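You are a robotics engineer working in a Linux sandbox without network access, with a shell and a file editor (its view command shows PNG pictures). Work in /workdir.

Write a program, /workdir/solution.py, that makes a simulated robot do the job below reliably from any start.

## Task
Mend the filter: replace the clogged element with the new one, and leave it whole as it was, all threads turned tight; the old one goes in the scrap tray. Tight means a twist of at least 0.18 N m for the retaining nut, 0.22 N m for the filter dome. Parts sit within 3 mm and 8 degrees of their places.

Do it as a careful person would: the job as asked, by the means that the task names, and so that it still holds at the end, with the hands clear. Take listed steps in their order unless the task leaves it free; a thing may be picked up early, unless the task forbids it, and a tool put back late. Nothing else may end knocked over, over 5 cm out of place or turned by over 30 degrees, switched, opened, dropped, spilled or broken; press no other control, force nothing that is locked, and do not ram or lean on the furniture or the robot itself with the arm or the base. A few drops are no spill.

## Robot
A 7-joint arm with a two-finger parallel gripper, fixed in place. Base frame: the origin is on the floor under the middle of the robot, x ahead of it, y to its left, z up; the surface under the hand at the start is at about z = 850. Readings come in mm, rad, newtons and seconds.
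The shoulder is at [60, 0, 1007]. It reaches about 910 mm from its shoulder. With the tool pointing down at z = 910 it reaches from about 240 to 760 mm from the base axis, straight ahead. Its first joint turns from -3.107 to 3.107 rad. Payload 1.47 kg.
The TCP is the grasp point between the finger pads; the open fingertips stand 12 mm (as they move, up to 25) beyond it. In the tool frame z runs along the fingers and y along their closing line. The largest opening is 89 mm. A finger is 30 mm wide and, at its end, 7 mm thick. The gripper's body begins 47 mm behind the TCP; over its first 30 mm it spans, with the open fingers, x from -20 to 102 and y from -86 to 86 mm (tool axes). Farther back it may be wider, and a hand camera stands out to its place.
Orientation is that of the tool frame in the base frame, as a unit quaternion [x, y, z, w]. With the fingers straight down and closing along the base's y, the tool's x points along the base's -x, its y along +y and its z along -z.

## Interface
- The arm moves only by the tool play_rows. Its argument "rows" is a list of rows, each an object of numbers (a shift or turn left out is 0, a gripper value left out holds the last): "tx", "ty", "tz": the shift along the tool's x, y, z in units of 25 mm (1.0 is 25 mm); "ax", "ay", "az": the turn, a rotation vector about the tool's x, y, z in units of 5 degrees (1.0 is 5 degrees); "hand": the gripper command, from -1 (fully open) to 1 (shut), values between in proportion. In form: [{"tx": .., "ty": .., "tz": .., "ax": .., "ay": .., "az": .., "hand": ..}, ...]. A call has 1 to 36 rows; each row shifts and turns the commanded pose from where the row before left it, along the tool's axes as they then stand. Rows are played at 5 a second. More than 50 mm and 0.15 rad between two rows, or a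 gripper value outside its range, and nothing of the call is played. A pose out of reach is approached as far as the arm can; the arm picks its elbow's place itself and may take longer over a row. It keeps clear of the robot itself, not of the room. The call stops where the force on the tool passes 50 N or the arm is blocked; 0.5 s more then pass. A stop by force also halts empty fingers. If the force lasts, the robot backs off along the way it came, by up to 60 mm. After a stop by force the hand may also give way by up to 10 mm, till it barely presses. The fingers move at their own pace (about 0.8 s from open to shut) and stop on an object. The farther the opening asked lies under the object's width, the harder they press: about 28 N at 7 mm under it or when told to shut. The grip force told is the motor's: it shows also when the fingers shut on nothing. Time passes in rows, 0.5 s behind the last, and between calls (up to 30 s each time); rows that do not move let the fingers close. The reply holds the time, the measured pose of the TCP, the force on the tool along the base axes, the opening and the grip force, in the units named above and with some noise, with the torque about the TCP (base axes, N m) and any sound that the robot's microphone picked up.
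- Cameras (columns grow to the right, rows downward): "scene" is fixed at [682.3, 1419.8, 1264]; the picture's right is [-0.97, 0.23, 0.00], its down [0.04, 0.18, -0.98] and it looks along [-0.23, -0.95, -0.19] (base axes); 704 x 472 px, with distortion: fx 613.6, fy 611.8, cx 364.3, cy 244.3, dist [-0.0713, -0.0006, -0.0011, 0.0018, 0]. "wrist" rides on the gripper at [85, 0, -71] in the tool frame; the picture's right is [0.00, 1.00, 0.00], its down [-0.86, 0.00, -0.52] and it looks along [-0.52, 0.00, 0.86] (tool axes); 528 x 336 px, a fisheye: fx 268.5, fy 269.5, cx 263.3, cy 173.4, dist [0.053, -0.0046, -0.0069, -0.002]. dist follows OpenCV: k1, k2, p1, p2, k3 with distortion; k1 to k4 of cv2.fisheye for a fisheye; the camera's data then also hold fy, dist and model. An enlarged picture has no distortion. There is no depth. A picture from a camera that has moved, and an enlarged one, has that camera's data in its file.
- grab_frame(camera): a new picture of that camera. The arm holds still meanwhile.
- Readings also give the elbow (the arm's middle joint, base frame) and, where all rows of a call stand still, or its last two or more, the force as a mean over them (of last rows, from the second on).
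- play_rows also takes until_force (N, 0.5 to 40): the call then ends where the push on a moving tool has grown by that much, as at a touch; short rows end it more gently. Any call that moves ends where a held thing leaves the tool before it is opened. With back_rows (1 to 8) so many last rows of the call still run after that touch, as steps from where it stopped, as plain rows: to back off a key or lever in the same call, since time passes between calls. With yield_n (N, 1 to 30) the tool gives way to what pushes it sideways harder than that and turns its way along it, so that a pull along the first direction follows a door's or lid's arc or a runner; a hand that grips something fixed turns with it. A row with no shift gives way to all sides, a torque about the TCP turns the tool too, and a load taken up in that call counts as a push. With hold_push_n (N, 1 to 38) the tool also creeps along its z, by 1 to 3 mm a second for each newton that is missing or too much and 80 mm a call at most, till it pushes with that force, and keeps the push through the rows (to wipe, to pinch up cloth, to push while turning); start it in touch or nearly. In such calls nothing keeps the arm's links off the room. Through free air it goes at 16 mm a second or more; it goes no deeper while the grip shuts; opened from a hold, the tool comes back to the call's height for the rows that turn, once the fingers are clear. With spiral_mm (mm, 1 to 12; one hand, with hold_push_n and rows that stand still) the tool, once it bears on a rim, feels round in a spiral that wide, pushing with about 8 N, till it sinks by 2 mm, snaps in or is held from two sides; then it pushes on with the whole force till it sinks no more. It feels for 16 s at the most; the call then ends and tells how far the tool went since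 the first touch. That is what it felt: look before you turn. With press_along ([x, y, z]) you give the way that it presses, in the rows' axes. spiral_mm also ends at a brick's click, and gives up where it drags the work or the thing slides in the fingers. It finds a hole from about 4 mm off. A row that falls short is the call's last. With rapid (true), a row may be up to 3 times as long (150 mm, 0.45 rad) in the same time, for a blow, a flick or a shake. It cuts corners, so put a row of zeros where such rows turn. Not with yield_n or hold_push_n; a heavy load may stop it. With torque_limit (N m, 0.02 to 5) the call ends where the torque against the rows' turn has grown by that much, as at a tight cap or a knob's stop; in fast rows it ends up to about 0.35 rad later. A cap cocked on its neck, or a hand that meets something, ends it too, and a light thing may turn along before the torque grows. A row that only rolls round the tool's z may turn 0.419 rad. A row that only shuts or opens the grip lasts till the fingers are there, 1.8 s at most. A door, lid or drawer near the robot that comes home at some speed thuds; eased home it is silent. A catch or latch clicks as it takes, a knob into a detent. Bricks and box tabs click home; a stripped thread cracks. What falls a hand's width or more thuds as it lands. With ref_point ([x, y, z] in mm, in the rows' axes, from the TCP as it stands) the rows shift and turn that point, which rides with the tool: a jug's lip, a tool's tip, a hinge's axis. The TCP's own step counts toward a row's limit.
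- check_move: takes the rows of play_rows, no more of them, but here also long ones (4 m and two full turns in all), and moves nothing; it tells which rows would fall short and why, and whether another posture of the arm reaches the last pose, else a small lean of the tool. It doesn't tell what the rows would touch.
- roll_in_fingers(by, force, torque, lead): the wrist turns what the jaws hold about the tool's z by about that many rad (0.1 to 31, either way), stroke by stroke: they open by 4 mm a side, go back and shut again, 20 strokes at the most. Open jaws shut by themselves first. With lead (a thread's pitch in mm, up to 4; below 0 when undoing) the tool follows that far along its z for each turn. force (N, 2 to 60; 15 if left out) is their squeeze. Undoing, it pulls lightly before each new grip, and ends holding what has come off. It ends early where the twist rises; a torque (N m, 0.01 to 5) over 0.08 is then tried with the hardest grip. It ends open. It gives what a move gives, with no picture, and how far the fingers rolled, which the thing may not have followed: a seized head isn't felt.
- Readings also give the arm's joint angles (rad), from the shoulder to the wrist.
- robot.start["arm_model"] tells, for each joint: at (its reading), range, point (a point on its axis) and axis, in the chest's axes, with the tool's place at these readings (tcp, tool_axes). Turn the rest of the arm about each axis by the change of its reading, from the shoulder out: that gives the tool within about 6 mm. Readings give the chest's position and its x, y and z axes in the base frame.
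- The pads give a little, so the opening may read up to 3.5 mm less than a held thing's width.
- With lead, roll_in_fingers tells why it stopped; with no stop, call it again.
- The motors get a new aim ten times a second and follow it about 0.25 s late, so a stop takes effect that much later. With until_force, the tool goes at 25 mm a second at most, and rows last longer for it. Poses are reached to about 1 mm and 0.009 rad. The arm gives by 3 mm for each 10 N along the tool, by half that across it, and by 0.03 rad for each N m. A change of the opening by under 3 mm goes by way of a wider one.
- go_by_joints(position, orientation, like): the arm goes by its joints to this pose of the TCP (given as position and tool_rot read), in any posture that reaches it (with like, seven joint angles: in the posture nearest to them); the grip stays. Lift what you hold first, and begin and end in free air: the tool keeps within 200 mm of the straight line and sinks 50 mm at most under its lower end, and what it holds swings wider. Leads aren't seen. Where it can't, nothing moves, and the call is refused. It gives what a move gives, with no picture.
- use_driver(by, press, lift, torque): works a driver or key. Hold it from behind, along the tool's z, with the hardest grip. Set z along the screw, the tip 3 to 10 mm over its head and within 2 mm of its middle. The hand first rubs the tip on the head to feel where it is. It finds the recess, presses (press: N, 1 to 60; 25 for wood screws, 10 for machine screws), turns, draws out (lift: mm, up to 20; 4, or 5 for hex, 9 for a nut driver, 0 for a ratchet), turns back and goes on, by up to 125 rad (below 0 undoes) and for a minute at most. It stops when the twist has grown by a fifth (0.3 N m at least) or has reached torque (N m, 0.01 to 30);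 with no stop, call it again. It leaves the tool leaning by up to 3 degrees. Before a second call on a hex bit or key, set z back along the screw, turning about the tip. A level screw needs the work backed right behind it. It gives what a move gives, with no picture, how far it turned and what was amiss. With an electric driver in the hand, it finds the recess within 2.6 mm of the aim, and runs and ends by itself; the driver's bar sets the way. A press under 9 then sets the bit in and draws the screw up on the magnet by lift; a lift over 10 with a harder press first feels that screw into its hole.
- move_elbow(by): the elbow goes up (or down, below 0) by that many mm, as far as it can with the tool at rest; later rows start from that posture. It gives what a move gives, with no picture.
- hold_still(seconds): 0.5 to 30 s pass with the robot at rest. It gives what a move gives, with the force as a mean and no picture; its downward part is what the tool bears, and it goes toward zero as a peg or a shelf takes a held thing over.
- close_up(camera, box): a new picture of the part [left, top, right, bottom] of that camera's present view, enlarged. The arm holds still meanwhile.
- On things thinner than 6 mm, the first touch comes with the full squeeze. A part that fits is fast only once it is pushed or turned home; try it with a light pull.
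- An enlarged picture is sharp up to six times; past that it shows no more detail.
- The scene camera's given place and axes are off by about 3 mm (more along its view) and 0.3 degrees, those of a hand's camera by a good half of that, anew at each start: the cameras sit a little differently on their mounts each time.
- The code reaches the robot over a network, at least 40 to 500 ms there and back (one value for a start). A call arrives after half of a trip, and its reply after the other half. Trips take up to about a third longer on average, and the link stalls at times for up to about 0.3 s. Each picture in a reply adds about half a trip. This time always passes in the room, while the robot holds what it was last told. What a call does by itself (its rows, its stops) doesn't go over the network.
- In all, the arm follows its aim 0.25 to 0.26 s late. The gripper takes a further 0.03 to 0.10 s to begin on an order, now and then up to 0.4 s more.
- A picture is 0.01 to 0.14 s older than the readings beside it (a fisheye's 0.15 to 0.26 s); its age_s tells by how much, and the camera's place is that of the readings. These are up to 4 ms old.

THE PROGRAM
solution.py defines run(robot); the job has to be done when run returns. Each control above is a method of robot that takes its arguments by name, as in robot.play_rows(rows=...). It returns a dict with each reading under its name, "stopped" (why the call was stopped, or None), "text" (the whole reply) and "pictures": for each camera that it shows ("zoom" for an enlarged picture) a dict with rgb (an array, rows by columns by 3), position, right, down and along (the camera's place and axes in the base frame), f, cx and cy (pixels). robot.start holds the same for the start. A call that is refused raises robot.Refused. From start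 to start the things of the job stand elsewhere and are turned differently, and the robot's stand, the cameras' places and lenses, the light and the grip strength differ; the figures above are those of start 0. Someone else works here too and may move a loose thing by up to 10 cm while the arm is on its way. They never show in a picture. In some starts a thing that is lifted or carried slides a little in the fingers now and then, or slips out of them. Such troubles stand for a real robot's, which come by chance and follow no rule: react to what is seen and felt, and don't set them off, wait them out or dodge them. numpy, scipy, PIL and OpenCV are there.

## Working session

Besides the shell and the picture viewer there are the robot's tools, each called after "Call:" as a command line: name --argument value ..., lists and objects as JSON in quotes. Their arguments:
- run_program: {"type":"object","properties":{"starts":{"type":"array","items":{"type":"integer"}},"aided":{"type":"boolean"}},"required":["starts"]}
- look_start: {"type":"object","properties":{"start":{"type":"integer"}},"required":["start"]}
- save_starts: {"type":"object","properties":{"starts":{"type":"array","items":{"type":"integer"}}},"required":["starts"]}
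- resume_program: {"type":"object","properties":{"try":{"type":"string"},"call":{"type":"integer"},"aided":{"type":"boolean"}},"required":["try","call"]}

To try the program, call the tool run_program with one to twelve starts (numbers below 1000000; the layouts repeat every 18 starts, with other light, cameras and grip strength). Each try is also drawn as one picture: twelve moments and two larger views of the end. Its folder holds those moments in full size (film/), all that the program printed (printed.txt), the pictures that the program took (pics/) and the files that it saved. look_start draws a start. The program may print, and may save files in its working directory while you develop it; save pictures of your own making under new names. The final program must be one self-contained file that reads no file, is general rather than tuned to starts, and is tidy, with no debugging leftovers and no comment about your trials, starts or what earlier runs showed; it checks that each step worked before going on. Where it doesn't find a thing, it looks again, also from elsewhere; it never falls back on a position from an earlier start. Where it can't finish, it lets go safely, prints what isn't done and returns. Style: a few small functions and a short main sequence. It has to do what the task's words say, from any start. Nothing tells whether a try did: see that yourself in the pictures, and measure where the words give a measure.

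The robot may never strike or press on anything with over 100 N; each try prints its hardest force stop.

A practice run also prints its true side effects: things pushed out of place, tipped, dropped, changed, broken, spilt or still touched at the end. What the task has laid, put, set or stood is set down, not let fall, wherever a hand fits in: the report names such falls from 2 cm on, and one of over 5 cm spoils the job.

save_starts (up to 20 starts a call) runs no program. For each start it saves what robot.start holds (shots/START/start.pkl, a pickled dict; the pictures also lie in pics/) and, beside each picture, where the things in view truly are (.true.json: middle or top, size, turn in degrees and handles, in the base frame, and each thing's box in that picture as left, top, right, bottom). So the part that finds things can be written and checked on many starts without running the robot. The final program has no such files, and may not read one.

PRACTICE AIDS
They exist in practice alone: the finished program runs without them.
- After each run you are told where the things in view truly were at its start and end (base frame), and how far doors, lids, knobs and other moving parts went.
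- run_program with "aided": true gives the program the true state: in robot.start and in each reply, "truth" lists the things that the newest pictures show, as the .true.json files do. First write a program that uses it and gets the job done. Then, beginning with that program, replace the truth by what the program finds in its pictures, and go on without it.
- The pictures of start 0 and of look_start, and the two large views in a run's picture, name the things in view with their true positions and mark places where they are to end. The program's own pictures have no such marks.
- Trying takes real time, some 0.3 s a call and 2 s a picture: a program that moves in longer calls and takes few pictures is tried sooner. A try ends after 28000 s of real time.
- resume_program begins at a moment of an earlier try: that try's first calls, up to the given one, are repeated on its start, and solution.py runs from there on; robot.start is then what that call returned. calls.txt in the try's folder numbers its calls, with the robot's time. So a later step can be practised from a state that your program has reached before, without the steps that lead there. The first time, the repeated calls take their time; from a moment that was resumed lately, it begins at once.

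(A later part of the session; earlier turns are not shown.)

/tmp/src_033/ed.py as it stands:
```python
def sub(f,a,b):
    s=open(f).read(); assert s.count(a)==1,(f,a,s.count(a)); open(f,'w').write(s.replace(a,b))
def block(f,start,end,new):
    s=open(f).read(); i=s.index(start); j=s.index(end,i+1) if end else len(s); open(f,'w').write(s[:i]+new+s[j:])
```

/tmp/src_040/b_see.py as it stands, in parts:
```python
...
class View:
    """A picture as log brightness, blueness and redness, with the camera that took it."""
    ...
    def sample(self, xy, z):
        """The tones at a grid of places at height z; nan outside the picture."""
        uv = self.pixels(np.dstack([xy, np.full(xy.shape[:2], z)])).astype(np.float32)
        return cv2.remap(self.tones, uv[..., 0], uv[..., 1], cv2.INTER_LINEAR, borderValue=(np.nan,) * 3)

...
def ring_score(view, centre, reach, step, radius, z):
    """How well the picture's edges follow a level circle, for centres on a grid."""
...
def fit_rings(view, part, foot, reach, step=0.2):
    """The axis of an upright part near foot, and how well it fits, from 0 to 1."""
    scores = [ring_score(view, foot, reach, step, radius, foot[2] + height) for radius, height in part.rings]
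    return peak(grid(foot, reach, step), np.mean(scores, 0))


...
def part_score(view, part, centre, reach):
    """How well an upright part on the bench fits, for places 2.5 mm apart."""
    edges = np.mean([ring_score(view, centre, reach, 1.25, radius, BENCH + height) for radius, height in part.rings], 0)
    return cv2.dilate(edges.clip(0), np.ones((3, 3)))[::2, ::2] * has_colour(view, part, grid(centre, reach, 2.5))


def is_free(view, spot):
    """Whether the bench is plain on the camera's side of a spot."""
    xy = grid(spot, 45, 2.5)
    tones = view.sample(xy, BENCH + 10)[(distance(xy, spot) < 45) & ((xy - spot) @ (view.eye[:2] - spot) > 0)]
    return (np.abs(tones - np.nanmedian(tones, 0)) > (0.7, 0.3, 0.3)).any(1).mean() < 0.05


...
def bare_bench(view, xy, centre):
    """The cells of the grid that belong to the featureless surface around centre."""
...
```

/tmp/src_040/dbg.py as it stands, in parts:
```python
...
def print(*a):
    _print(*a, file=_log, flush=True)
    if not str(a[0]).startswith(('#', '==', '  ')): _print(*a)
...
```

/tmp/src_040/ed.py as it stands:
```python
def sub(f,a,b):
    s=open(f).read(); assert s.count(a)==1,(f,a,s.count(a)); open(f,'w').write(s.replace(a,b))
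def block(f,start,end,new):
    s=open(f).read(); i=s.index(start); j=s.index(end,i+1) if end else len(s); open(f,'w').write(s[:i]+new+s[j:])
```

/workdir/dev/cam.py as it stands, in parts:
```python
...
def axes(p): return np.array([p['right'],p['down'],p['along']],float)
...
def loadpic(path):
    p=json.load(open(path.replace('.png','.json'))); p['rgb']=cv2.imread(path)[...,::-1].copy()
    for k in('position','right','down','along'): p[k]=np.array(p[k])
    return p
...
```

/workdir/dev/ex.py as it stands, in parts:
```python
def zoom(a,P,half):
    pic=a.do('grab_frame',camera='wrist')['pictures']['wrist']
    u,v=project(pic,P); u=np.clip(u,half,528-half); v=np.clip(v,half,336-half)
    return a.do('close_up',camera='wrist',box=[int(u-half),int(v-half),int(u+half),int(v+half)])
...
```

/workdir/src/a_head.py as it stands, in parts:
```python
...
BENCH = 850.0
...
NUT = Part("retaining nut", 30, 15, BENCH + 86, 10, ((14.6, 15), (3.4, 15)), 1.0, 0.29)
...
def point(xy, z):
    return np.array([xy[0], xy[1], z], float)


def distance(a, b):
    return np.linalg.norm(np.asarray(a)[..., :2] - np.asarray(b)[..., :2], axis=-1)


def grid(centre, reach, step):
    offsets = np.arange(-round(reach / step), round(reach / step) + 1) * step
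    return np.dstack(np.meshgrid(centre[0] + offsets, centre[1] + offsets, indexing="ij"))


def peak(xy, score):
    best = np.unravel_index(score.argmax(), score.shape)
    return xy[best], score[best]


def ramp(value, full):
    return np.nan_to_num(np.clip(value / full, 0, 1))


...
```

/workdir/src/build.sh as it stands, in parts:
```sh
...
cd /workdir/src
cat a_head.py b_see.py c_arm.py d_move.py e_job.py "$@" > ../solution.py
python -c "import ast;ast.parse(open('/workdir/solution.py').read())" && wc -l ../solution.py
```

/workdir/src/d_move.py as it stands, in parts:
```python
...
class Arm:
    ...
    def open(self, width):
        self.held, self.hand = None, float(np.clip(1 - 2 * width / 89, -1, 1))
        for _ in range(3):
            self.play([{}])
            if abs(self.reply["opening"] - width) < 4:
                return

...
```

View /workdir/dev/o.png

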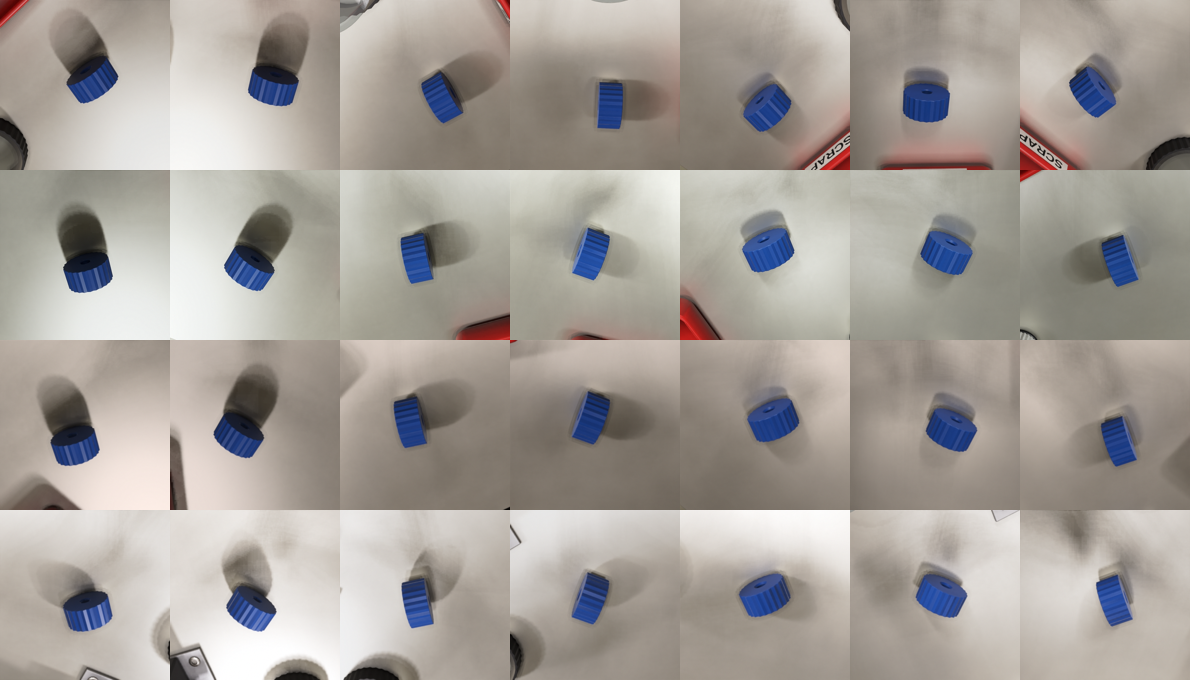

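```bash
cd /workdir/src; cat > /tmp/e.py <<'EOF'
from ed import *
sub('b_see.py','''def is_free(view, spot):
''','''def blue_patch(view, xy, step):
    """How well a blue patch of the nut's size fits, whichever way up it is."""
    blue = (view.sample(xy, BENCH + 15)[..., 1] > 0.25).astype(np.float32)
    return np.clip(cv2.GaussianBlur(blue, (0, 0), 8 / step) - 1.5 * cv2.GaussianBlur(blue, (0, 0), 25 / step), 0, 1)


def flute_heading(view, middle):
    """The heading of the axis of a nut that stands on its rim: its flutes run that way."""
    xy = grid(middle, 10, 0.25)
    dx, dy = np.gradient(cv2.GaussianBlur(view.sample(xy, BENCH + 28)[..., 0], (0, 0), 1), 0.25)
    across = np.nan_to_num(dx + 1j * dy)
    return np.angle(-(across ** 2 / (np.abs(across) ** 2 + 4e-4)).sum()) / 2


def is_upside_down(view, middle):
    """Whether the nut shows the chamfer round the mouth of its thread."""
    return ring_score(view, middle, 0.4, 0.2, 4.9, BENCH + NUT.height).max() > 0.52


def is_free(view, spot):
''')
EOF
PYTHONPATH=. python /tmp/e.py; cd ../dev; cat > rim.py <<'EOF'
from lib import *
import json
np.set_printoptions(precision=2,suppress=True,linewidth=200)
T={'243':(302,275,-153+90),'4':(532,145,-5+90),'120':(361,262,-141+90),'121':(322,477,39+90)}
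for s,(x,y,h) in T.items():
    d=f'../runs/042_start{s}/pics/'; o=[]
    for f in sorted(glob.glob(d+'*zoom.png'))[-7:]:
        v=View(loadpic(f)); xy=grid((x+8,y-7),45,1.0); m,sc=peak(xy,blue_patch(v,xy,1.0))
        o.append('%.1f/%.2f/%d/%.2f'%(distance(m,(x,y)),sc,(np.degrees(flute_heading(v,m))-h+90)%180-90,fit_rings(v,NUT,point(m,850),10)[1]))
    print(s,'err/score/heading/ringfit',*o)
    vs=[View(loadpic(f)) for f in sorted(glob.glob(d+'*wrist.png'))[-4:]]
    ax={'243':(424,325),'4':(566,255),'120':(530,290),'121':(389,290)}[s]; xy=grid(ax,380,2.5)
    bare=np.any([bare_bench(v,xy,np.array(ax)) for v in vs],0); on=ramp(cv2.blur(bare.astype(np.float32),(41,41)),0.5)*(distance(xy,ax)>48)
    near=distance(xy,(x,y))<20
    for name,V in (('rings',sum(part_score(v,NUT,ax,380) for v in vs)*on),('patch',sum(blue_patch(v,xy,2.5) for v in vs)*on)):
        print('  ',name,'at nut %.2f'%V[near].max(),'elsewhere %.2f'%V[~near&(distance(xy,(x,y))>35)].max(),peak(xy,V*(distance(xy,(x,y))>35))[0])
out=[]
for d in sorted(glob.glob('../runs/03[2-7]*')+glob.glob('../runs/040*')):
    for f in sorted(glob.glob(d+'/pics/*zoom.png'))[9:]:
        if not 1040<json.load(open(f[:-3]+'json'))['position'][2]<1085: continue
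        p=loadpic(f); v=View(p); h,w=p['rgb'].shape[:2]
        ray=v.axes[2]+v.axes[0]*(w/2-p['cx'])/p['f']+v.axes[1]*(h/2-p['cy'])/p['f']
        c=v.eye+ray*(857-v.eye[2])/ray[2]
        if v.sample(c[None,None,:2]+[9,0],865)[0,0,1]<0.15: continue
        xy,fit=fit_rings(v,NUT,point(c,850),14)
        if fit>0.5: out.append((round(float(fit),2),round(float(ring_score(v,xy,0.4,0.2,4.9,865).max()),2),round(float(blue_patch(v,grid(xy,45,1.),1.).max()),2)))
out=np.array(out); print(len(out),'fits',np.sort(out[:,0])[:5],'chamfer',np.sort(out[:,1])[::-1][:10],'patch',np.sort(out[:,2])[:5])
EOF
python rim.py
```

```text
243 err/score/heading/ringfit 2.0/0.57/1/0.41 1.4/0.56/0/0.40 2.2/0.48/1/0.32 1.4/0.50/1/0.32 2.0/0.56/0/0.36 1.4/0.56/0/0.40 2.2/0.50/-1/0.32
   rings at nut 0.75 elsewhere 0.14 [379.  292.5]
   patch at nut 1.63 elsewhere 0.58 [389. 290.]
4 err/score/heading/ringfit 2.2/0.57/0/0.39 2.0/0.55/-2/0.36 2.2/0.47/1/0.30 3.2/0.50/2/0.31 2.2/0.56/0/0.38 1.4/0.56/0/0.41 1.0/0.49/5/0.28
   rings at nut 1.31 elsewhere 0.18 [643.5  15. ]
   patch at nut 2.18 elsewhere 0.74 [ 608.5 -125. ]
120 err/score/heading/ringfit 4.5/0.53/0/0.39 3.0/0.55/1/0.40 2.2/0.48/1/0.30 4.1/0.48/1/0.29 2.2/0.56/-1/0.42 2.0/0.58/0/0.37 2.2/0.55/0/0.36
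   rings at nut 1.03 elsewhere 0.29 [570.  322.5]
   patch at nut 2.10 elsewhere 0.61 [565. 325.]
121 err/score/heading/ringfit 2.2/0.57/2/0.41 2.0/0.56/0/0.41 2.2/0.48/2/0.33 3.2/0.51/0/0.33 3.2/0.56/-2/0.39 2.2/0.56/3/0.39 2.0/0.49/0/0.30
   rings at nut 0.56 elsewhere 0.19 [351.5 250. ]
   patch at nut 1.58 elsewhere 0.60 [424. 325.]
54 fits [0.79 0.81 0.82 0.84 0.85] chamfer [0.93 0.9  0.67 0.67 0.38 0.36 0.35 0.35 0.34 0.34] patch [0.55 0.56 0.56 0.56 0.56]
```

```bash
cd /workdir/src; ls -la; cat build.sh; cat a_head.py; cat e_job.py
```

```text
total 96
drwxr-xr-x 2 agent agent  4096 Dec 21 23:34 .
drwxr-xr-x 8 agent agent  4096 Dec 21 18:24 ..
-rw-r--r-- 1 agent agent  2807 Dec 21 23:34 a_head.py
-rw-r--r-- 1 agent agent  8205 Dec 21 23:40 b_see.py
-rwxr-xr-x 1 agent agent   193 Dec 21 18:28 build.sh
-rw-r--r-- 1 agent agent  8706 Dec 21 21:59 c_arm.py
-rw-r--r-- 1 agent agent  8516 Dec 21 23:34 d_move.py
-rw-r--r-- 1 agent agent  4239 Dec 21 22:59 dbg.py
-rw-r--r-- 1 agent agent 20670 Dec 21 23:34 e_job.py
-rw-r--r-- 1 agent agent   253 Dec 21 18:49 ed.py
-rw-r--r-- 1 agent agent   713 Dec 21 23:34 x_flip.py
-rw-r--r-- 1 agent agent   291 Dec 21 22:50 x_init.py
#!/bin/sh
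cd /workdir/src
cat a_head.py b_see.py c_arm.py d_move.py e_job.py "$@" > ../solution.py
python -c "import ast;ast.parse(open('/workdir/solution.py').read())" && wc -l ../solution.py
"""Mend the vacuum filter: dome off, nut off, element swapped, nut and dome on again and tight.

Lengths are in mm, angles in rad, twists in N m, places in the robot's base frame.
"""
from collections import namedtuple
from contextlib import suppress

import cv2
import numpy as np
from scipy.optimize import least_squares
from scipy.signal import fftconvolve
from scipy.sparse.csgraph import dijkstra
from scipy.spatial.transform import Rotation

BENCH = 850.0
TRAY_RIM = 28.0
STUD_TOP = BENCH + 94
CARRY = BENCH + 112         # a held part's foot passes over the filter at this height
HIGH = BENCH + 305          # the hand passes over the leaflet at this height
PAD = 16.0                  # the pads' working point lies this far beyond the TCP
WRIST = 2.2                 # a stroke begins with the last joint this far from its middle
STROKE = 2 * WRIST
UP = np.array([0.0, 0.0, 1.0])
random = np.random.default_rng(0)

# seat: height of the foot when fitted; hold: height of the pads over the foot;
# rings: circular edges as (radius, height over the foot); twist: what it is tightened to
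Part = namedtuple("Part", "name width height seat hold rings pitch twist")
DOME = Part("filter dome", 54, 76, BENCH + 34, 40, ((27, 16), (23.6, 15), (26.5, 73)), 2.0, 0.38)
NUT = Part("retaining nut", 30, 15, BENCH + 86, 10, ((14.6, 15), (3.4, 15)), 1.0, 0.29)
OLD = Part("clogged element", 32, 40, BENCH + 46, 18, ((16, 40), (7.4, 40)), 0.0, 0.0)
NEW = OLD._replace(name="new element")

# an obstacle, as an upright cylinder
Pillar = namedtuple("Pillar", "x y radius top bottom", defaults=(3000, 0))


class Failed(Exception):
    """The job cannot go on."""


class Dropped(Exception):
    """The part is not, or no longer, in the fingers."""


def point(xy, z):
    return np.array([xy[0], xy[1], z], float)


def distance(a, b):
    return np.linalg.norm(np.asarray(a)[..., :2] - np.asarray(b)[..., :2], axis=-1)


def grid(centre, reach, step):
    offsets = np.arange(-round(reach / step), round(reach / step) + 1) * step
    return np.dstack(np.meshgrid(centre[0] + offsets, centre[1] + offsets, indexing="ij"))


def peak(xy, score):
    best = np.unravel_index(score.argmax(), score.shape)
    return xy[best], score[best]


def ramp(value, full):
    return np.nan_to_num(np.clip(value / full, 0, 1))


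def gap_to(cells):
    """How far each cell of a 2.5 mm grid is from the nearest of the given ones."""
    return cv2.distanceTransform((~cells).astype(np.uint8), cv2.DIST_L2, 3) * 2.5


def attitude(yaw, lean=0.0):
    """Fingers down, the camera's side toward yaw, the fingertips swung toward that side by lean."""
    return Rotation.from_euler("ZXY", np.stack(np.broadcast_arrays(yaw, np.pi, lean), -1))


def yaw_of(rotation):
    x, y, _ = rotation.apply([1, 0, 0])
    return np.arctan2(y, x)


# ---------------------------------------------------------------- finding things

def find_post(arm, scene):
    """Place the post from two sides or more; where it is not ahead of the camera, look behind."""
    xy = grid(arm.position, 570, 3.0)
    weights = (1 + cv2.dilate(post_score(scene, xy, 3.0), np.ones((3, 3)))) * (distance(xy, arm.position) > 65)
    votes = post_score(arm.first[2], xy, 3.0)
    spot, sureness = peak(xy, votes * weights)
    if sureness < 0.7:
        arm.glide(arm.pads - arm.rotation.apply([60, 0, 0]), until_force=6)
        turns = -np.sign(arm.posture[6]) * np.array([1.8, 1.4])
    elif distance(spot, arm.position) > 100:
        turns = [-0.9 * np.sign(arm.rotation.inv().apply(point(spot - arm.position[:2], 0))[1])]
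    else:
        turns = []
    for turn in turns:
        arm.jump(np.clip(arm.posture + turn * np.eye(7)[6], *arm.body.limits))
        votes += post_score(arm.look(), xy, 3.0) * (distance(xy, arm.position) > 65)
    spot, sureness = peak(xy, votes * weights)
    arm.post = [Pillar(*spot, 30)] if sureness > 0.6 else []


def find_filter(arm, scene):
    """The filter's rough place: from the start's pictures, confirmed by two sights of its nut from high above."""
    xy, shoulder = grid((400, 0), 700, 4.0), arm.body.shoulder[:2]
    votes = sum(np.sqrt(cv2.dilate(filter_score(view, xy), np.ones((5, 5)))) for view in (scene, arm.first[2]))
    votes *= (distance(xy, shoulder) > 250) & (distance(xy, shoulder) < 720)
    for step in arm.body.ease(arm.posture, arm.post + arm.body.STAND):
        arm.jump(step)
    arm.rise(HIGH)
    sights = []
    for attempt in range(10):
        foot = point(peak(xy, votes)[0], NUT.seat)
        perch = shoulder + (foot[:2] - shoulder) * min(0.9, 540 / distance(foot, shoulder))
        ways = arm.ways(point(perch, HIGH), turns=[-2.2, -1.4, 1.4, 2.2])
        arm.go(ways[attempt % len(ways)][1])
        view = arm.look(foot + NUT.height * UP, 75)
        spot, fit = fit_rings(view, NUT, foot, 48, 0.3)
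        if fit > 0.35 and any(distance(spot, seen) < 7 and distance(view.eye, eye) > 40 for seen, eye in sights):
            return spot
        votes += np.sqrt(cv2.dilate(filter_score(arm.look(), xy), np.ones((3, 3))))
        if fit > 0.35:
            sights.append((spot, view.eye))
        else:
            votes *= 1 - 0.4 * (distance(xy, foot) < 45)
    raise Failed("the filter is not to be seen")


def calibrate(arm, axis):
    """Sight the nut from several sides and heights: this gives both its axis and the camera's error."""
    top, sights = NUT.seat + NUT.height, []

    def misses(guess):
        out = [guess[2:5] / 15, guess[5:] / 0.03]
        for rotation, eye, ray in sights:
            eye, ray = eye + rotation.apply(guess[2:5]), ray + np.cross(rotation.apply(guess[5:]), ray)
            out.append((eye + ray * (top - eye[2]) / ray[2])[:2] - guess[:2])
        return np.concatenate(out)

    for spread in 1.0, 0.7:
        for height, turn in (110, 2.1), (110, 0), (110, -2.1), (35, -2.6), (35, -0.9), (35, 0.9), (35, 2.6):
            arm.go(arm.ways(point(axis, top + height), turns=[turn * spread])[0][1])
            view = arm.look(point(axis, top), 32)
            seen, fit = fit_rings(view, NUT, point(axis, NUT.seat), 10)
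            if fit > 0.25:
                sights.append((arm.rotation, view.eye, point(seen, top) - view.eye))
        guess = np.r_[axis, np.zeros(6)]
        for loss in "linear", "soft_l1", "cauchy":
            guess = least_squares(misses, guess, loss=loss, f_scale=0.4, x_scale=[1] * 5 + [0.005] * 3).x
        if (np.linalg.norm(misses(guess)[6:].reshape(-1, 2), axis=1) < 0.7).sum() >= 5:
            arm.mount = guess[2:]
            return guess[:2]
    raise Failed("the filter's axis cannot be made out")


class Bench:
    """Where the filter, the tray and the loose parts are, and where the bench is bare."""

    def __init__(self, arm):
        self.arm = arm
        self.places = {NEW: None}
        self.axis = self.xy = self.tray = self.bare = self.covered = None

    def explore(self):
        arm = self.arm
        scene = View(arm.robot.start["pictures"]["scene"])
        arm.open(0)
        find_post(arm, scene)
        rough = find_filter(arm, scene)
        arm.open(89)
        self.axis = calibrate(arm, rough)
        self.xy = grid(self.axis, 380, 2.5)
        self.survey(again=False)

    def survey(self, again=True):
        """Look all round from over the filter; when looking again, from other sides and heights."""
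        arm, views = self.arm, []
        arm.rise(CARRY + 25)
        shift, height = (random.uniform(-0.55, 0.55), random.uniform(190, 270)) if again else (0, 210)
        for turn in np.sign(arm.posture[6] + 1e-6) * np.array([-2.2, -0.75, 0.75, 2.2]):
            arm.go(arm.ways(point(self.axis, BENCH + height), turns=[turn + shift])[0][1])
            views.append(arm.look())
        self.bare = np.any([bare_bench(view, self.xy, self.axis) for view in views], 0)
        self.tray = fit_tray(views, self.axis, 380)
        on_bench = ramp(cv2.blur(self.bare.astype(np.float32), (41, 41)), 0.5) * (distance(self.xy, self.axis) > 48)
        for part in self.places:
            votes = sum(part_score(view, part, self.axis, 380) for view in views)
            spot, sureness = peak(self.xy, votes * on_bench)
            self.places[part] = spot if sureness > 0.45 else None
        depth = gap_to(self.bare)
        self.covered = (depth > 22) & (depth < 130) & (distance(self.xy, self.axis) > 80)
        if self.tray is not None:
            self.covered &= distance(self.xy, self.tray) > 75
        cells = self.covered & (np.indices(depth.shape) % 6 == 0).all(0)
        arm.tall = [Pillar(*spot, 8, BENCH + min(2.6 * d, 240)) for spot, d in zip(self.xy[cells], depth[cells])]

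    def things(self, other_than=None):
        """Pillars over all that stands on the bench."""
        things = [Pillar(*self.axis, 45, BENCH + 40), Pillar(*self.axis, 20, BENCH + 102)] + self.arm.tall
        if self.tray is not None:
            things.append(Pillar(*self.tray, 68, BENCH + TRAY_RIM))
        return things + [Pillar(*spot, part.width / 2, BENCH + part.height) for part, spot in self.places.items()
                         if spot is not None and part is not other_than]

    def free_spot(self, taken):
        """A bare place near the filter, away from other things and easy to reach."""
        shoulder = self.arm.body.shoulder[:2]
        reach = distance(self.xy, shoulder)
        wants = [(gap_to(~self.bare), 60, 12), (gap_to(self.covered), 140, 25), (reach, 380, 30), (-reach, -620, 30)]
        wants += [(distance(self.xy, spot), 110, 20) for spot in [*self.places.values(), *taken] if spot is not None]
        for post in self.arm.post:
            bearing = self.arm.body.bearing
            aside = (bearing(self.xy) - bearing(np.array(post))) * np.sign(bearing(self.axis) - bearing(np.array(post)))
            wants.append((aside * distance(post, shoulder), 140, 18))
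        cost = sum((np.clip(wanted - gap, 0, None) / tolerance) ** 2 for gap, wanted, tolerance in wants)
        return peak(self.xy, -cost - distance(self.xy, self.axis) / 60)[0]


# ---------------------------------------------------------------- handling

class Job:
    """Taking parts off the filter and putting them on."""

    def __init__(self, arm):
        self.arm, self.bench = arm, Bench(arm)
        self.lean = self.hold = 0.0         # of the present grip: the tool's lean, the pads' height over the foot
        self.offset = np.zeros(3)           # from the pads to the held part's foot, in the tool frame
        self.strokes = {}                   # how many strokes each part took to come off

    def hover(self, foot, **options):
        """Carry the held part to over a place; returns the tool's attitude there."""
        self.arm.rise(CARRY + self.hold)
        rotation, q = self.arm.ways([point(foot, CARRY + self.hold), foot + self.hold * UP], [self.lean], **options)[0]
        self.arm.go(q)
        return rotation

    def let_go(self, part):
        self.arm.open(part.width + 16)
        self.arm.glide(self.arm.pads + (part.height - self.hold + 15) * UP, step=8)
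        self.arm.rise(CARRY + 25)

    def set_down(self, part, foot, rotation):
        """Lower the held part till it stands, and let go; False where it does not come to rest at that height."""
        arm, pads = self.arm, foot + self.hold * UP
        if not arm.feel(pads + 15 * UP, rotation, step=5):
            if arm.feel(pads - 8 * UP, rotation):
                self.let_go(part)
                return True
        return False

    def park(self, part):
        """Stand the held part on a free spot."""
        bench, taken = self.bench, []
        for _ in range(4):
            bench.places[part] = None
            spot = bench.free_spot(taken)
            rotation = self.hover(point(spot, BENCH), things=bench.things())
            if is_free(self.arm.look(), spot) and self.set_down(part, point(spot, BENCH), rotation):
                bench.places[part] = spot
                return
            taken.append(spot)
        raise Failed(f"there is no place for the {part.name}")

    def scrap(self, part):
        """Stand the held part in the tray."""
        arm, bench = self.arm, self.bench
        for _ in range(6):
            if bench.tray is None:
                bench.survey()
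                continue
            aim = bench.tray
            rotation = self.hover(point(aim, BENCH + 4), things=arm.tall)
            spot = bench.tray = fit_tray([arm.look()], aim, 200)
            if spot is not None and distance(spot, aim) < 20 and self.set_down(part, point(spot, BENCH + 4), rotation):
                bench.tray = fit_tray([arm.look()], spot, 200)
                if bench.tray is None or distance(bench.tray, spot) > 35:
                    raise Dropped(f"the tray is no longer under the {part.name}")
                bench.places.pop(part, None)
                return
        raise Failed("the scrap tray cannot be made out")

    def fetch(self, part):
        """Find the part on the bench and lift it; False where it is not on the bench."""
        arm, bench = self.arm, self.bench
        for attempt in range(4):
            if attempt or bench.places.get(part) is None:
                bench.places[part] = None
                bench.survey()
                if bench.places[part] is None:
                    return False
            foot = point(bench.places[part], BENCH)
            arm.open(part.width + 24)
            places = [point(foot, CARRY + part.hold + 3), foot + part.hold * UP]
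            for rotation, q in arm.ways(places, leans=(0, 0.25, 0.4, 0.6), things=bench.things(part))[:2]:
                arm.go(q)
                if self.pick(part, foot, rotation):
                    return True
                arm.rise(CARRY + 25)
        raise Failed(f"the {part.name} cannot be picked up")

    def quarter_turn(self, foot, lean, **options):
        """Grip the nut across, and set it down with the tool leaning far forward; returns the tool's yaw there."""
        arm, bench = self.arm, self.bench
        self.hold = 10 + 15 * abs(np.sin(lean))
        pads = foot + self.hold * UP
        rotation, q = arm.ways([point(foot, CARRY + self.hold), pads], [lean], things=bench.things(NUT), **options)[0]
        arm.go(q)
        if not arm.feel(pads, rotation, step=4):
            arm.settle(pads, rotation, 0.9)
            arm.grip(NUT)
            self.lean, self.hold, bench.places[NUT] = 0.9, 16, None
            spot = point(bench.free_spot([]), BENCH)
            rotation = self.hover(spot, turns=np.linspace(-1.6, 1.6, 9), things=bench.things())
            if not self.set_down(NUT, spot, rotation):
                raise Failed("there is no room to turn the nut over")
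            bench.places[NUT] = spot[:2]
        return yaw_of(rotation)

    def sight(self, part, foot, reach):
        """Where the part's foot is, near the place expected; None where it is not seen there."""
        view = self.arm.look(foot + part.height / 2 * UP, 0.8 * part.width + 2 * reach)
        xy, fit = fit_rings(view, part, foot, reach)
        if fit > 0.28 and (foot[2] > BENCH or has_colour(view, part, xy[None, None])):
            return point(xy, foot[2])

    def pick(self, part, foot, rotation):
        """Look, go down to just over the part, look again and grip it."""
        arm = self.arm
        self.lean = float(np.arcsin(rotation.apply([1, 0, 0])[2]))
        self.hold = max(part.hold, 10 + 15 * abs(np.sin(self.lean)))
        for reach, height in (14, part.height + 14), (6, self.hold):
            foot = self.sight(part, foot, reach)
            if foot is None or arm.feel(foot + height * UP, rotation, step=4):
                return False
            arm.settle(foot + height * UP, rotation, 0.9)
        arm.grip(part)
        self.offset = arm.rotation.inv().apply(foot - arm.pads) * [1, 0, 1]
        return True

    def reach_around(self, part, **options):
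        """Put the open fingers around a part on the filter."""
        arm, pads = self.arm, point(self.bench.axis, part.seat + part.hold)
        self.lean, self.hold = 0.0, part.hold
        arm.rise(CARRY + 25)
        arm.open(part.width + 16)
        rotation, q = arm.ways([point(pads, CARRY + 25), pads], **options)[0]
        arm.go(q)
        if arm.feel(pads, rotation, step=4):
            raise Failed(f"something is in the way of the {part.name}")
        arm.settle(pads, rotation)

    def regrip(self, part, raised, wrist):
        """Let go, roll the last joint back to an angle, and grip the part where it stands over its seat."""
        arm = self.arm
        arm.open(part.width + 12)
        arm.roll(wrist - arm.posture[6])
        upright = attitude(yaw_of(arm.rotation))
        arm.settle(point(self.bench.axis, part.seat + part.hold + raised), upright, 0.9)
        arm.grip(part)

    def unscrew(self, part):
        """Undo the part stroke by stroke till a light pull lifts it."""
        arm, lead = self.arm, part.pitch * STROKE / (2 * np.pi)
        self.reach_around(part, turns=[-WRIST], swing=-0.5)
        free = arm.weigh()
        arm.grip(part)
        for stroke in range(1, 16):
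            if arm.roll(-STROKE, push=-lead - 0.5, torque_limit=1.5):
                raise Failed(f"the {part.name} does not turn")
            if arm.weigh(lift=2.0) > free - 2.5 and not arm.feel(arm.pads + 8 * UP, arm.rotation):
                self.strokes.setdefault(part, stroke)
                return
            self.regrip(part, lead * stroke, WRIST)
        raise Failed(f"the {part.name} does not come off")

    def take_off(self, part):
        if part.pitch:
            self.unscrew(part)
        else:
            self.reach_around(part, turns=[0.0])
            self.arm.grip(part)
        if self.arm.feel(point(self.arm.pads, CARRY + self.hold), self.arm.rotation, step=4, force=12):
            raise Failed(f"the {part.name} sticks")

    def put_on(self, part):
        """Lower the held part till it is seated or its thread holds it; False where it has slid or catches."""
        arm = self.arm
        if part.pitch and abs(self.lean) > 0.1:
            return False
        room_to_turn = {"turns": [WRIST], "swing": 0.5} if part.pitch else {}
        rotation = self.hover(point(self.bench.axis, part.seat), **room_to_turn)
        expected = arm.pads + arm.rotation.apply(self.offset)
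        seen = self.sight(part, expected, 7)
        if seen is None or distance(seen, expected) > 3:
            return False
        seated = point(self.bench.axis, part.seat) - rotation.apply(self.offset) - (seen - expected) / 2
        above = seated + (18 if part is DOME else STUD_TOP + 6 - part.seat) * UP
        entered = seated[2] + (9 if part.pitch else 4.5)
        for attempt in range(3):
            if not arm.feel(above, rotation, step=4):
                arm.settle(above, rotation)
            free = arm.weigh()
            arm.feel(seated - 4 * UP, rotation)
            if attempt or arm.pads[2] > entered:
                arm.grope()
            if arm.pads[2] < entered and not part.pitch:
                return True
            if arm.pads[2] < entered:
                arm.roll(np.pi / 2, push=1.5, step=0.25, torque_limit=0.2)
                if arm.weigh(lift=4.5) < free - 3:
                    return True
            if arm.feel(point(arm.pads, above[2]), arm.rotation, force=8):
                return True
        return False

    def tighten(self, part):
        """Turn on in small steps till the wrist bears the part's twist."""
        borne = [0, 0]
        for _ in range(18):
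            self.arm.roll(0.035)
            borne.append(self.arm.reply["wrist_torque"][2])
            if np.mean(borne[-3:]) > part.twist:
                return True
        return False

    def screw_on(self, part):
        """Turn the part on stroke by stroke till it is tight."""
        arm, lead = self.arm, part.pitch * STROKE / (2 * np.pi)
        self.hold = part.hold
        for stroke in range(self.strokes[part] + 5):
            self.regrip(part, max(5.5 - lead * stroke, 0), -WRIST)
            if arm.roll(STROKE, push=lead + 0.7, step=0.25, torque_limit=0.2) and self.tighten(part):
                return
        raise Failed(f"the {part.name} does not come tight")

    def sits(self, part):
        """Whether the part is seen on its seat."""
        foot = point(self.bench.axis, part.seat)
        for _, q in self.arm.ways(point(foot, CARRY + 35))[:3]:
            self.arm.go(q)
            seen = self.sight(part, foot, 7)
            if seen is not None and distance(seen, foot) < 2:
                return True
        return False

    def remove(self, part, put_away):
        """Take the part off and put it away; where it slips out, find it again."""
        on_filter = True
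        for _ in range(5):
            try:
                if on_filter or not self.fetch(part):
                    self.take_off(part)
                return put_away(part)
            except Dropped as trouble:
                print(trouble)
                self.arm.open(part.width + 24)
                on_filter = False
        raise Failed(f"the {part.name} keeps slipping out")

    def install(self, part):
        """Fetch the part, fit it and check its seat; where that fails, stand it on the bench and grip it anew."""
        for _ in range(7):
            try:
                if not self.fetch(part):
                    if not part.pitch and self.sits(part):
                        return
                    self.take_off(part)
                elif self.put_on(part):
                    if part.pitch:
                        self.screw_on(part)
                    self.let_go(part)
                    self.bench.places.pop(part)
                    if self.sits(part):
                        return
                    self.take_off(part)
                self.park(part)
            except Dropped as trouble:
                print(trouble)
                self.arm.open(part.width + 24)
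                self.bench.places[part] = None
        raise Failed(f"the {part.name} does not go on")

    def withdraw(self):
        """Set down whatever is still held, and take the hand clear."""
        arm, troubles = self.arm, (Failed, Dropped, self.arm.robot.Refused)
        with suppress(*troubles):
            if arm.held and arm.pads[2] > CARRY:
                self.park(arm.held)
        with suppress(*troubles):
            if arm.held and distance(arm.pads, self.bench.axis) > 10:
                arm.feel(point(arm.pads, BENCH), arm.rotation, step=5)
        with suppress(*troubles):
            if arm.held:
                self.let_go(arm.held)
            arm.rise(BENCH + 210)


def run(robot):
    job = Job(Arm(robot))
    steps = [("find the filter and its parts", job.bench.explore),
             ("take the dome off", lambda: job.remove(DOME, job.park)),
             ("take the nut off", lambda: job.remove(NUT, job.park)),
             ("put the clogged element in the tray", lambda: job.remove(OLD, job.scrap)),
             ("fit the new element", lambda: job.install(NEW)),
             ("screw the nut on", lambda: job.install(NUT)),
             ("screw the dome on", lambda: job.install(DOME))]
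    try:
        while steps:
            steps[0][1]()
            steps.pop(0)
        print("The filter is mended.")
    except (Failed, robot.Refused) as trouble:
        print(f"Stopped: {trouble}. Not done: {'; '.join(name for name, _ in steps)}.")
    job.withdraw()
```

```bash
cd /workdir/src; cat b_see.py
```

```text
# ---------------------------------------------------------------- seeing

class View:
    """A picture as log brightness, blueness and redness, with the camera that took it."""

    def __init__(self, picture, correction=np.zeros(6)):
        self.picture = picture
        self.eye = np.array(picture["position"]) + correction[:3]
        self.axes = Rotation.from_rotvec(correction[3:]).apply([picture[k] for k in ("right", "down", "along")])
        smooth = cv2.GaussianBlur(picture["rgb"].astype(np.float32), (0, 0), 0.7)
        r, g, b = cv2.split(np.log(smooth + 12))
        self.tones = np.dstack([(r + g + b) / 3, b - (r + g) / 2, r - (g + b) / 2])
        self.tones[..., 1:] -= np.median(self.tones[..., 1:], (0, 1))

    def pixels(self, points):
        lens = self.picture
        x, y, z = np.moveaxis((points - self.eye) @ self.axes.T, -1, 0)
        off_axis = np.hypot(x, y) + 1e-9
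        angle = np.arctan2(off_axis, z)
        k = lens.get("dist", np.zeros(4))
        if lens.get("model") == "fisheye":
            radius = angle * np.polyval([*k[::-1], 1], angle ** 2)
        else:
            radius = np.tan(angle) * np.polyval([k[1], k[0], 1], np.tan(angle) ** 2)
        scale = np.where(angle < 1.1, radius, 99) / off_axis
        return np.stack([lens["cx"] + lens["f"] * x * scale, lens["cy"] + lens.get("fy", lens["f"]) * y * scale], -1)

    def sample(self, xy, z):
        """The tones at a grid of places at height z; nan outside the picture."""
        uv = self.pixels(np.dstack([xy, np.full(xy.shape[:2], z)])).astype(np.float32)
        return cv2.remap(self.tones, uv[..., 0], uv[..., 1], cv2.INTER_LINEAR, borderValue=(np.nan,) * 3)

    def probe(self, xy):
        """A function that samples (toward the camera, sideways, height) around each place of the grid."""
        front = self.eye[:2] - xy
        front /= np.linalg.norm(front, axis=-1, keepdims=True) + 1e-6
        side = front[..., ::-1] * [-1, 1]
        return lambda *spots: np.array([self.sample(xy + f * front + s * side, BENCH + h) for f, s, h in spots])


def filter_score(view, xy):
    """A blue nut on a dull element on a black block."""
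    at = view.probe(xy)
    nut = at((0, -9, 98), (0, 9, 98), (-7, 0, 101), (10, 0, 97)).mean(0)
    beside = np.median(at((0, -22, 98), (0, 22, 98), (-26, 0, 105)), 0)
    body = at((16, -7, 62), (16, 7, 62)).mean(0)
    block = at((26, -12, 40), (26, 12, 40), (32, -16, 22), (32, 16, 22), (32, 0, 18)).mean(0)
    bench = np.median(at((85, 0, 0), (65, -60, 0), (65, 60, 0)), 0)
    return (ramp((nut - np.maximum(beside, body))[..., 1], 0.3)
            * ramp((bench - block)[..., 0], 0.9) * ramp((body - block)[..., 0], 0.35))


def post_score(view, xy, step):
    """An upright 45 mm profile: a dark groove in each face that is seen, and its two outlines."""
    at = view.probe(xy)
    lines = {s: at(*[(0, s, h) for h in range(30, 400, 40)])[..., 0] for s in (-9, -3, 0, 3, 9)}
    seen = np.maximum(np.isfinite(lines[0]).sum(0), 3)
    groove = ramp(np.minimum(lines[-9], lines[9]) - lines[0], 0.6).sum(0) / seen
    edge = ramp(np.abs(lines[-3] - lines[3]), 0.3).sum(0) / seen
    front = (view.eye[:2] - xy) / (distance(view.eye, xy)[..., None] + 1e-6)
    best = 0
    for turn in np.arange(0, np.pi / 2, np.pi / 24):
        normals = np.array([(np.cos(a), np.sin(a)) for a in turn + np.arange(4) * np.pi / 2])
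        grooves = weights = outlines = 0
        for n, m in zip(normals, np.roll(normals, 1, 0)):
            weight = np.clip(front @ n - 0.3, 0, 1)
            grooves += weight * np.roll(groove, -np.round(22 * n / step).astype(int), (0, 1))
            is_outline = (front @ n) * (front @ m) < 0
            outlines += is_outline * np.roll(edge, -np.round(22 * (n + m) / step).astype(int), (0, 1))
            weights += weight
        best = np.maximum(best, grooves / (weights + 1e-6) * outlines / 2)
    return cv2.dilate(best * (distance(view.eye, xy) > 50), np.ones((3, 3)))


def ring_score(view, centre, reach, step, radius, z):
    """How well the picture's edges follow a level circle, for centres on a grid."""
    spokes = grid((0, 0), radius + 2 * step, step) @ [1, 1j]
    ring = np.clip(1 - np.abs(np.abs(spokes) - radius) / step, 0, 1)
    flat = view.sample(grid(centre, (round(reach / step) + len(ring) // 2) * step, step), z)
    dx, dy = np.gradient(cv2.GaussianBlur(flat, (0, 0), 0.35 / step), step, axis=(0, 1))
    slope = np.nan_to_num(dx + 1j * dy)
    power = (np.abs(slope) ** 2).sum(2)
    edges = (slope ** 2).sum(2) / (power + 4e-4) * np.minimum(power / 0.25, 1) ** 0.15
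    return fftconvolve(edges, ring / ring.sum() * np.exp(-2j * np.angle(spokes)), "valid").real


def fit_rings(view, part, foot, reach, step=0.2):
    """The axis of an upright part near foot, and how well it fits, from 0 to 1."""
    scores = [ring_score(view, foot, reach, step, radius, foot[2] + height) for radius, height in part.rings]
    return peak(grid(foot, reach, step), np.mean(scores, 0))


def has_colour(view, part, xy):
    """Whether a part at these places would show its colour: only the nut is blue, only the clogged element brown."""
    at, radius, half = view.probe(xy), part.width / 2, part.height / 2
    top = at((radius - 5, 0, part.height), (0, radius - 5, part.height), (0, 5 - radius, part.height)).mean(0)
    side = at((radius, 0, half), (radius - 2, 7, half), (radius - 2, -7, half)).mean(0)
    return ((top[..., 1] > 0.18) == (part is NUT)) & ((side[..., 2] > 0.35) == (part is OLD))


def part_score(view, part, centre, reach):
    """How well an upright part on the bench fits, for places 2.5 mm apart."""
    edges = np.mean([ring_score(view, centre, reach, 1.25, radius, BENCH + height) for radius, height in part.rings], 0)
    return cv2.dilate(edges.clip(0), np.ones((3, 3)))[::2, ::2] * has_colour(view, part, grid(centre, reach, 2.5))


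def blue_patch(view, xy, step):
    """How well a blue patch of the nut's size fits, whichever way up it is."""
    blue = (view.sample(xy, BENCH + 15)[..., 1] > 0.25).astype(np.float32)
    return np.clip(cv2.GaussianBlur(blue, (0, 0), 8 / step) - 1.5 * cv2.GaussianBlur(blue, (0, 0), 25 / step), 0, 1)


def flute_heading(view, middle):
    """The heading of the axis of a nut that stands on its rim: its flutes run that way."""
    xy = grid(middle, 10, 0.25)
    dx, dy = np.gradient(cv2.GaussianBlur(view.sample(xy, BENCH + 28)[..., 0], (0, 0), 1), 0.25)
    across = np.nan_to_num(dx + 1j * dy)
    return np.angle(-(across ** 2 / (np.abs(across) ** 2 + 4e-4)).sum()) / 2


def is_upside_down(view, middle):
    """Whether the nut shows the chamfer round the mouth of its thread."""
    return ring_score(view, middle, 0.4, 0.2, 4.9, BENCH + NUT.height).max() > 0.52


def is_free(view, spot):
    """Whether the bench is plain on the camera's side of a spot."""
    xy = grid(spot, 45, 2.5)
    tones = view.sample(xy, BENCH + 10)[(distance(xy, spot) < 45) & ((xy - spot) @ (view.eye[:2] - spot) > 0)]
    return (np.abs(tones - np.nanmedian(tones, 0)) > (0.7, 0.3, 0.3)).any(1).mean() < 0.05


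def fit_tray(views, near, reach):
    """The middle of the red tray, or None."""
    xy = grid(near, reach, 2.0)
    red = np.nansum([np.sign(view.sample(xy, BENCH + TRAY_RIM)[..., 2] - 0.45) for view in views], 0) > 0
    outlines, _ = cv2.findContours(red.astype(np.uint8), cv2.RETR_EXTERNAL, cv2.CHAIN_APPROX_SIMPLE)
    for outline in sorted(outlines, key=cv2.contourArea, reverse=True)[:1]:
        (column, row), sides, _ = cv2.minAreaRect(outline)
        if 40 < min(sides) and max(sides) < 72:
            return xy[round(row), round(column)]


def bare_bench(view, xy, centre):
    """The cells of the grid that belong to the featureless surface around centre."""
    flat = view.sample(xy, BENCH)
    slope = np.linalg.norm(np.gradient(flat, axis=(0, 1)), axis=(0, -1))
    smooth = (slope < 0.045) & (flat[..., 0] > np.nanmedian(flat[..., 0]) - 0.9)
    _, labels = cv2.connectedComponents(cv2.erode(smooth.astype(np.uint8), np.ones((3, 3))), connectivity=4)
    sizes = np.bincount(labels[distance(xy, centre) < 150], minlength=labels.max() + 1)
    return (labels > 0) & (sizes[labels] > 0.25 * sizes[1:].max(initial=0))
```

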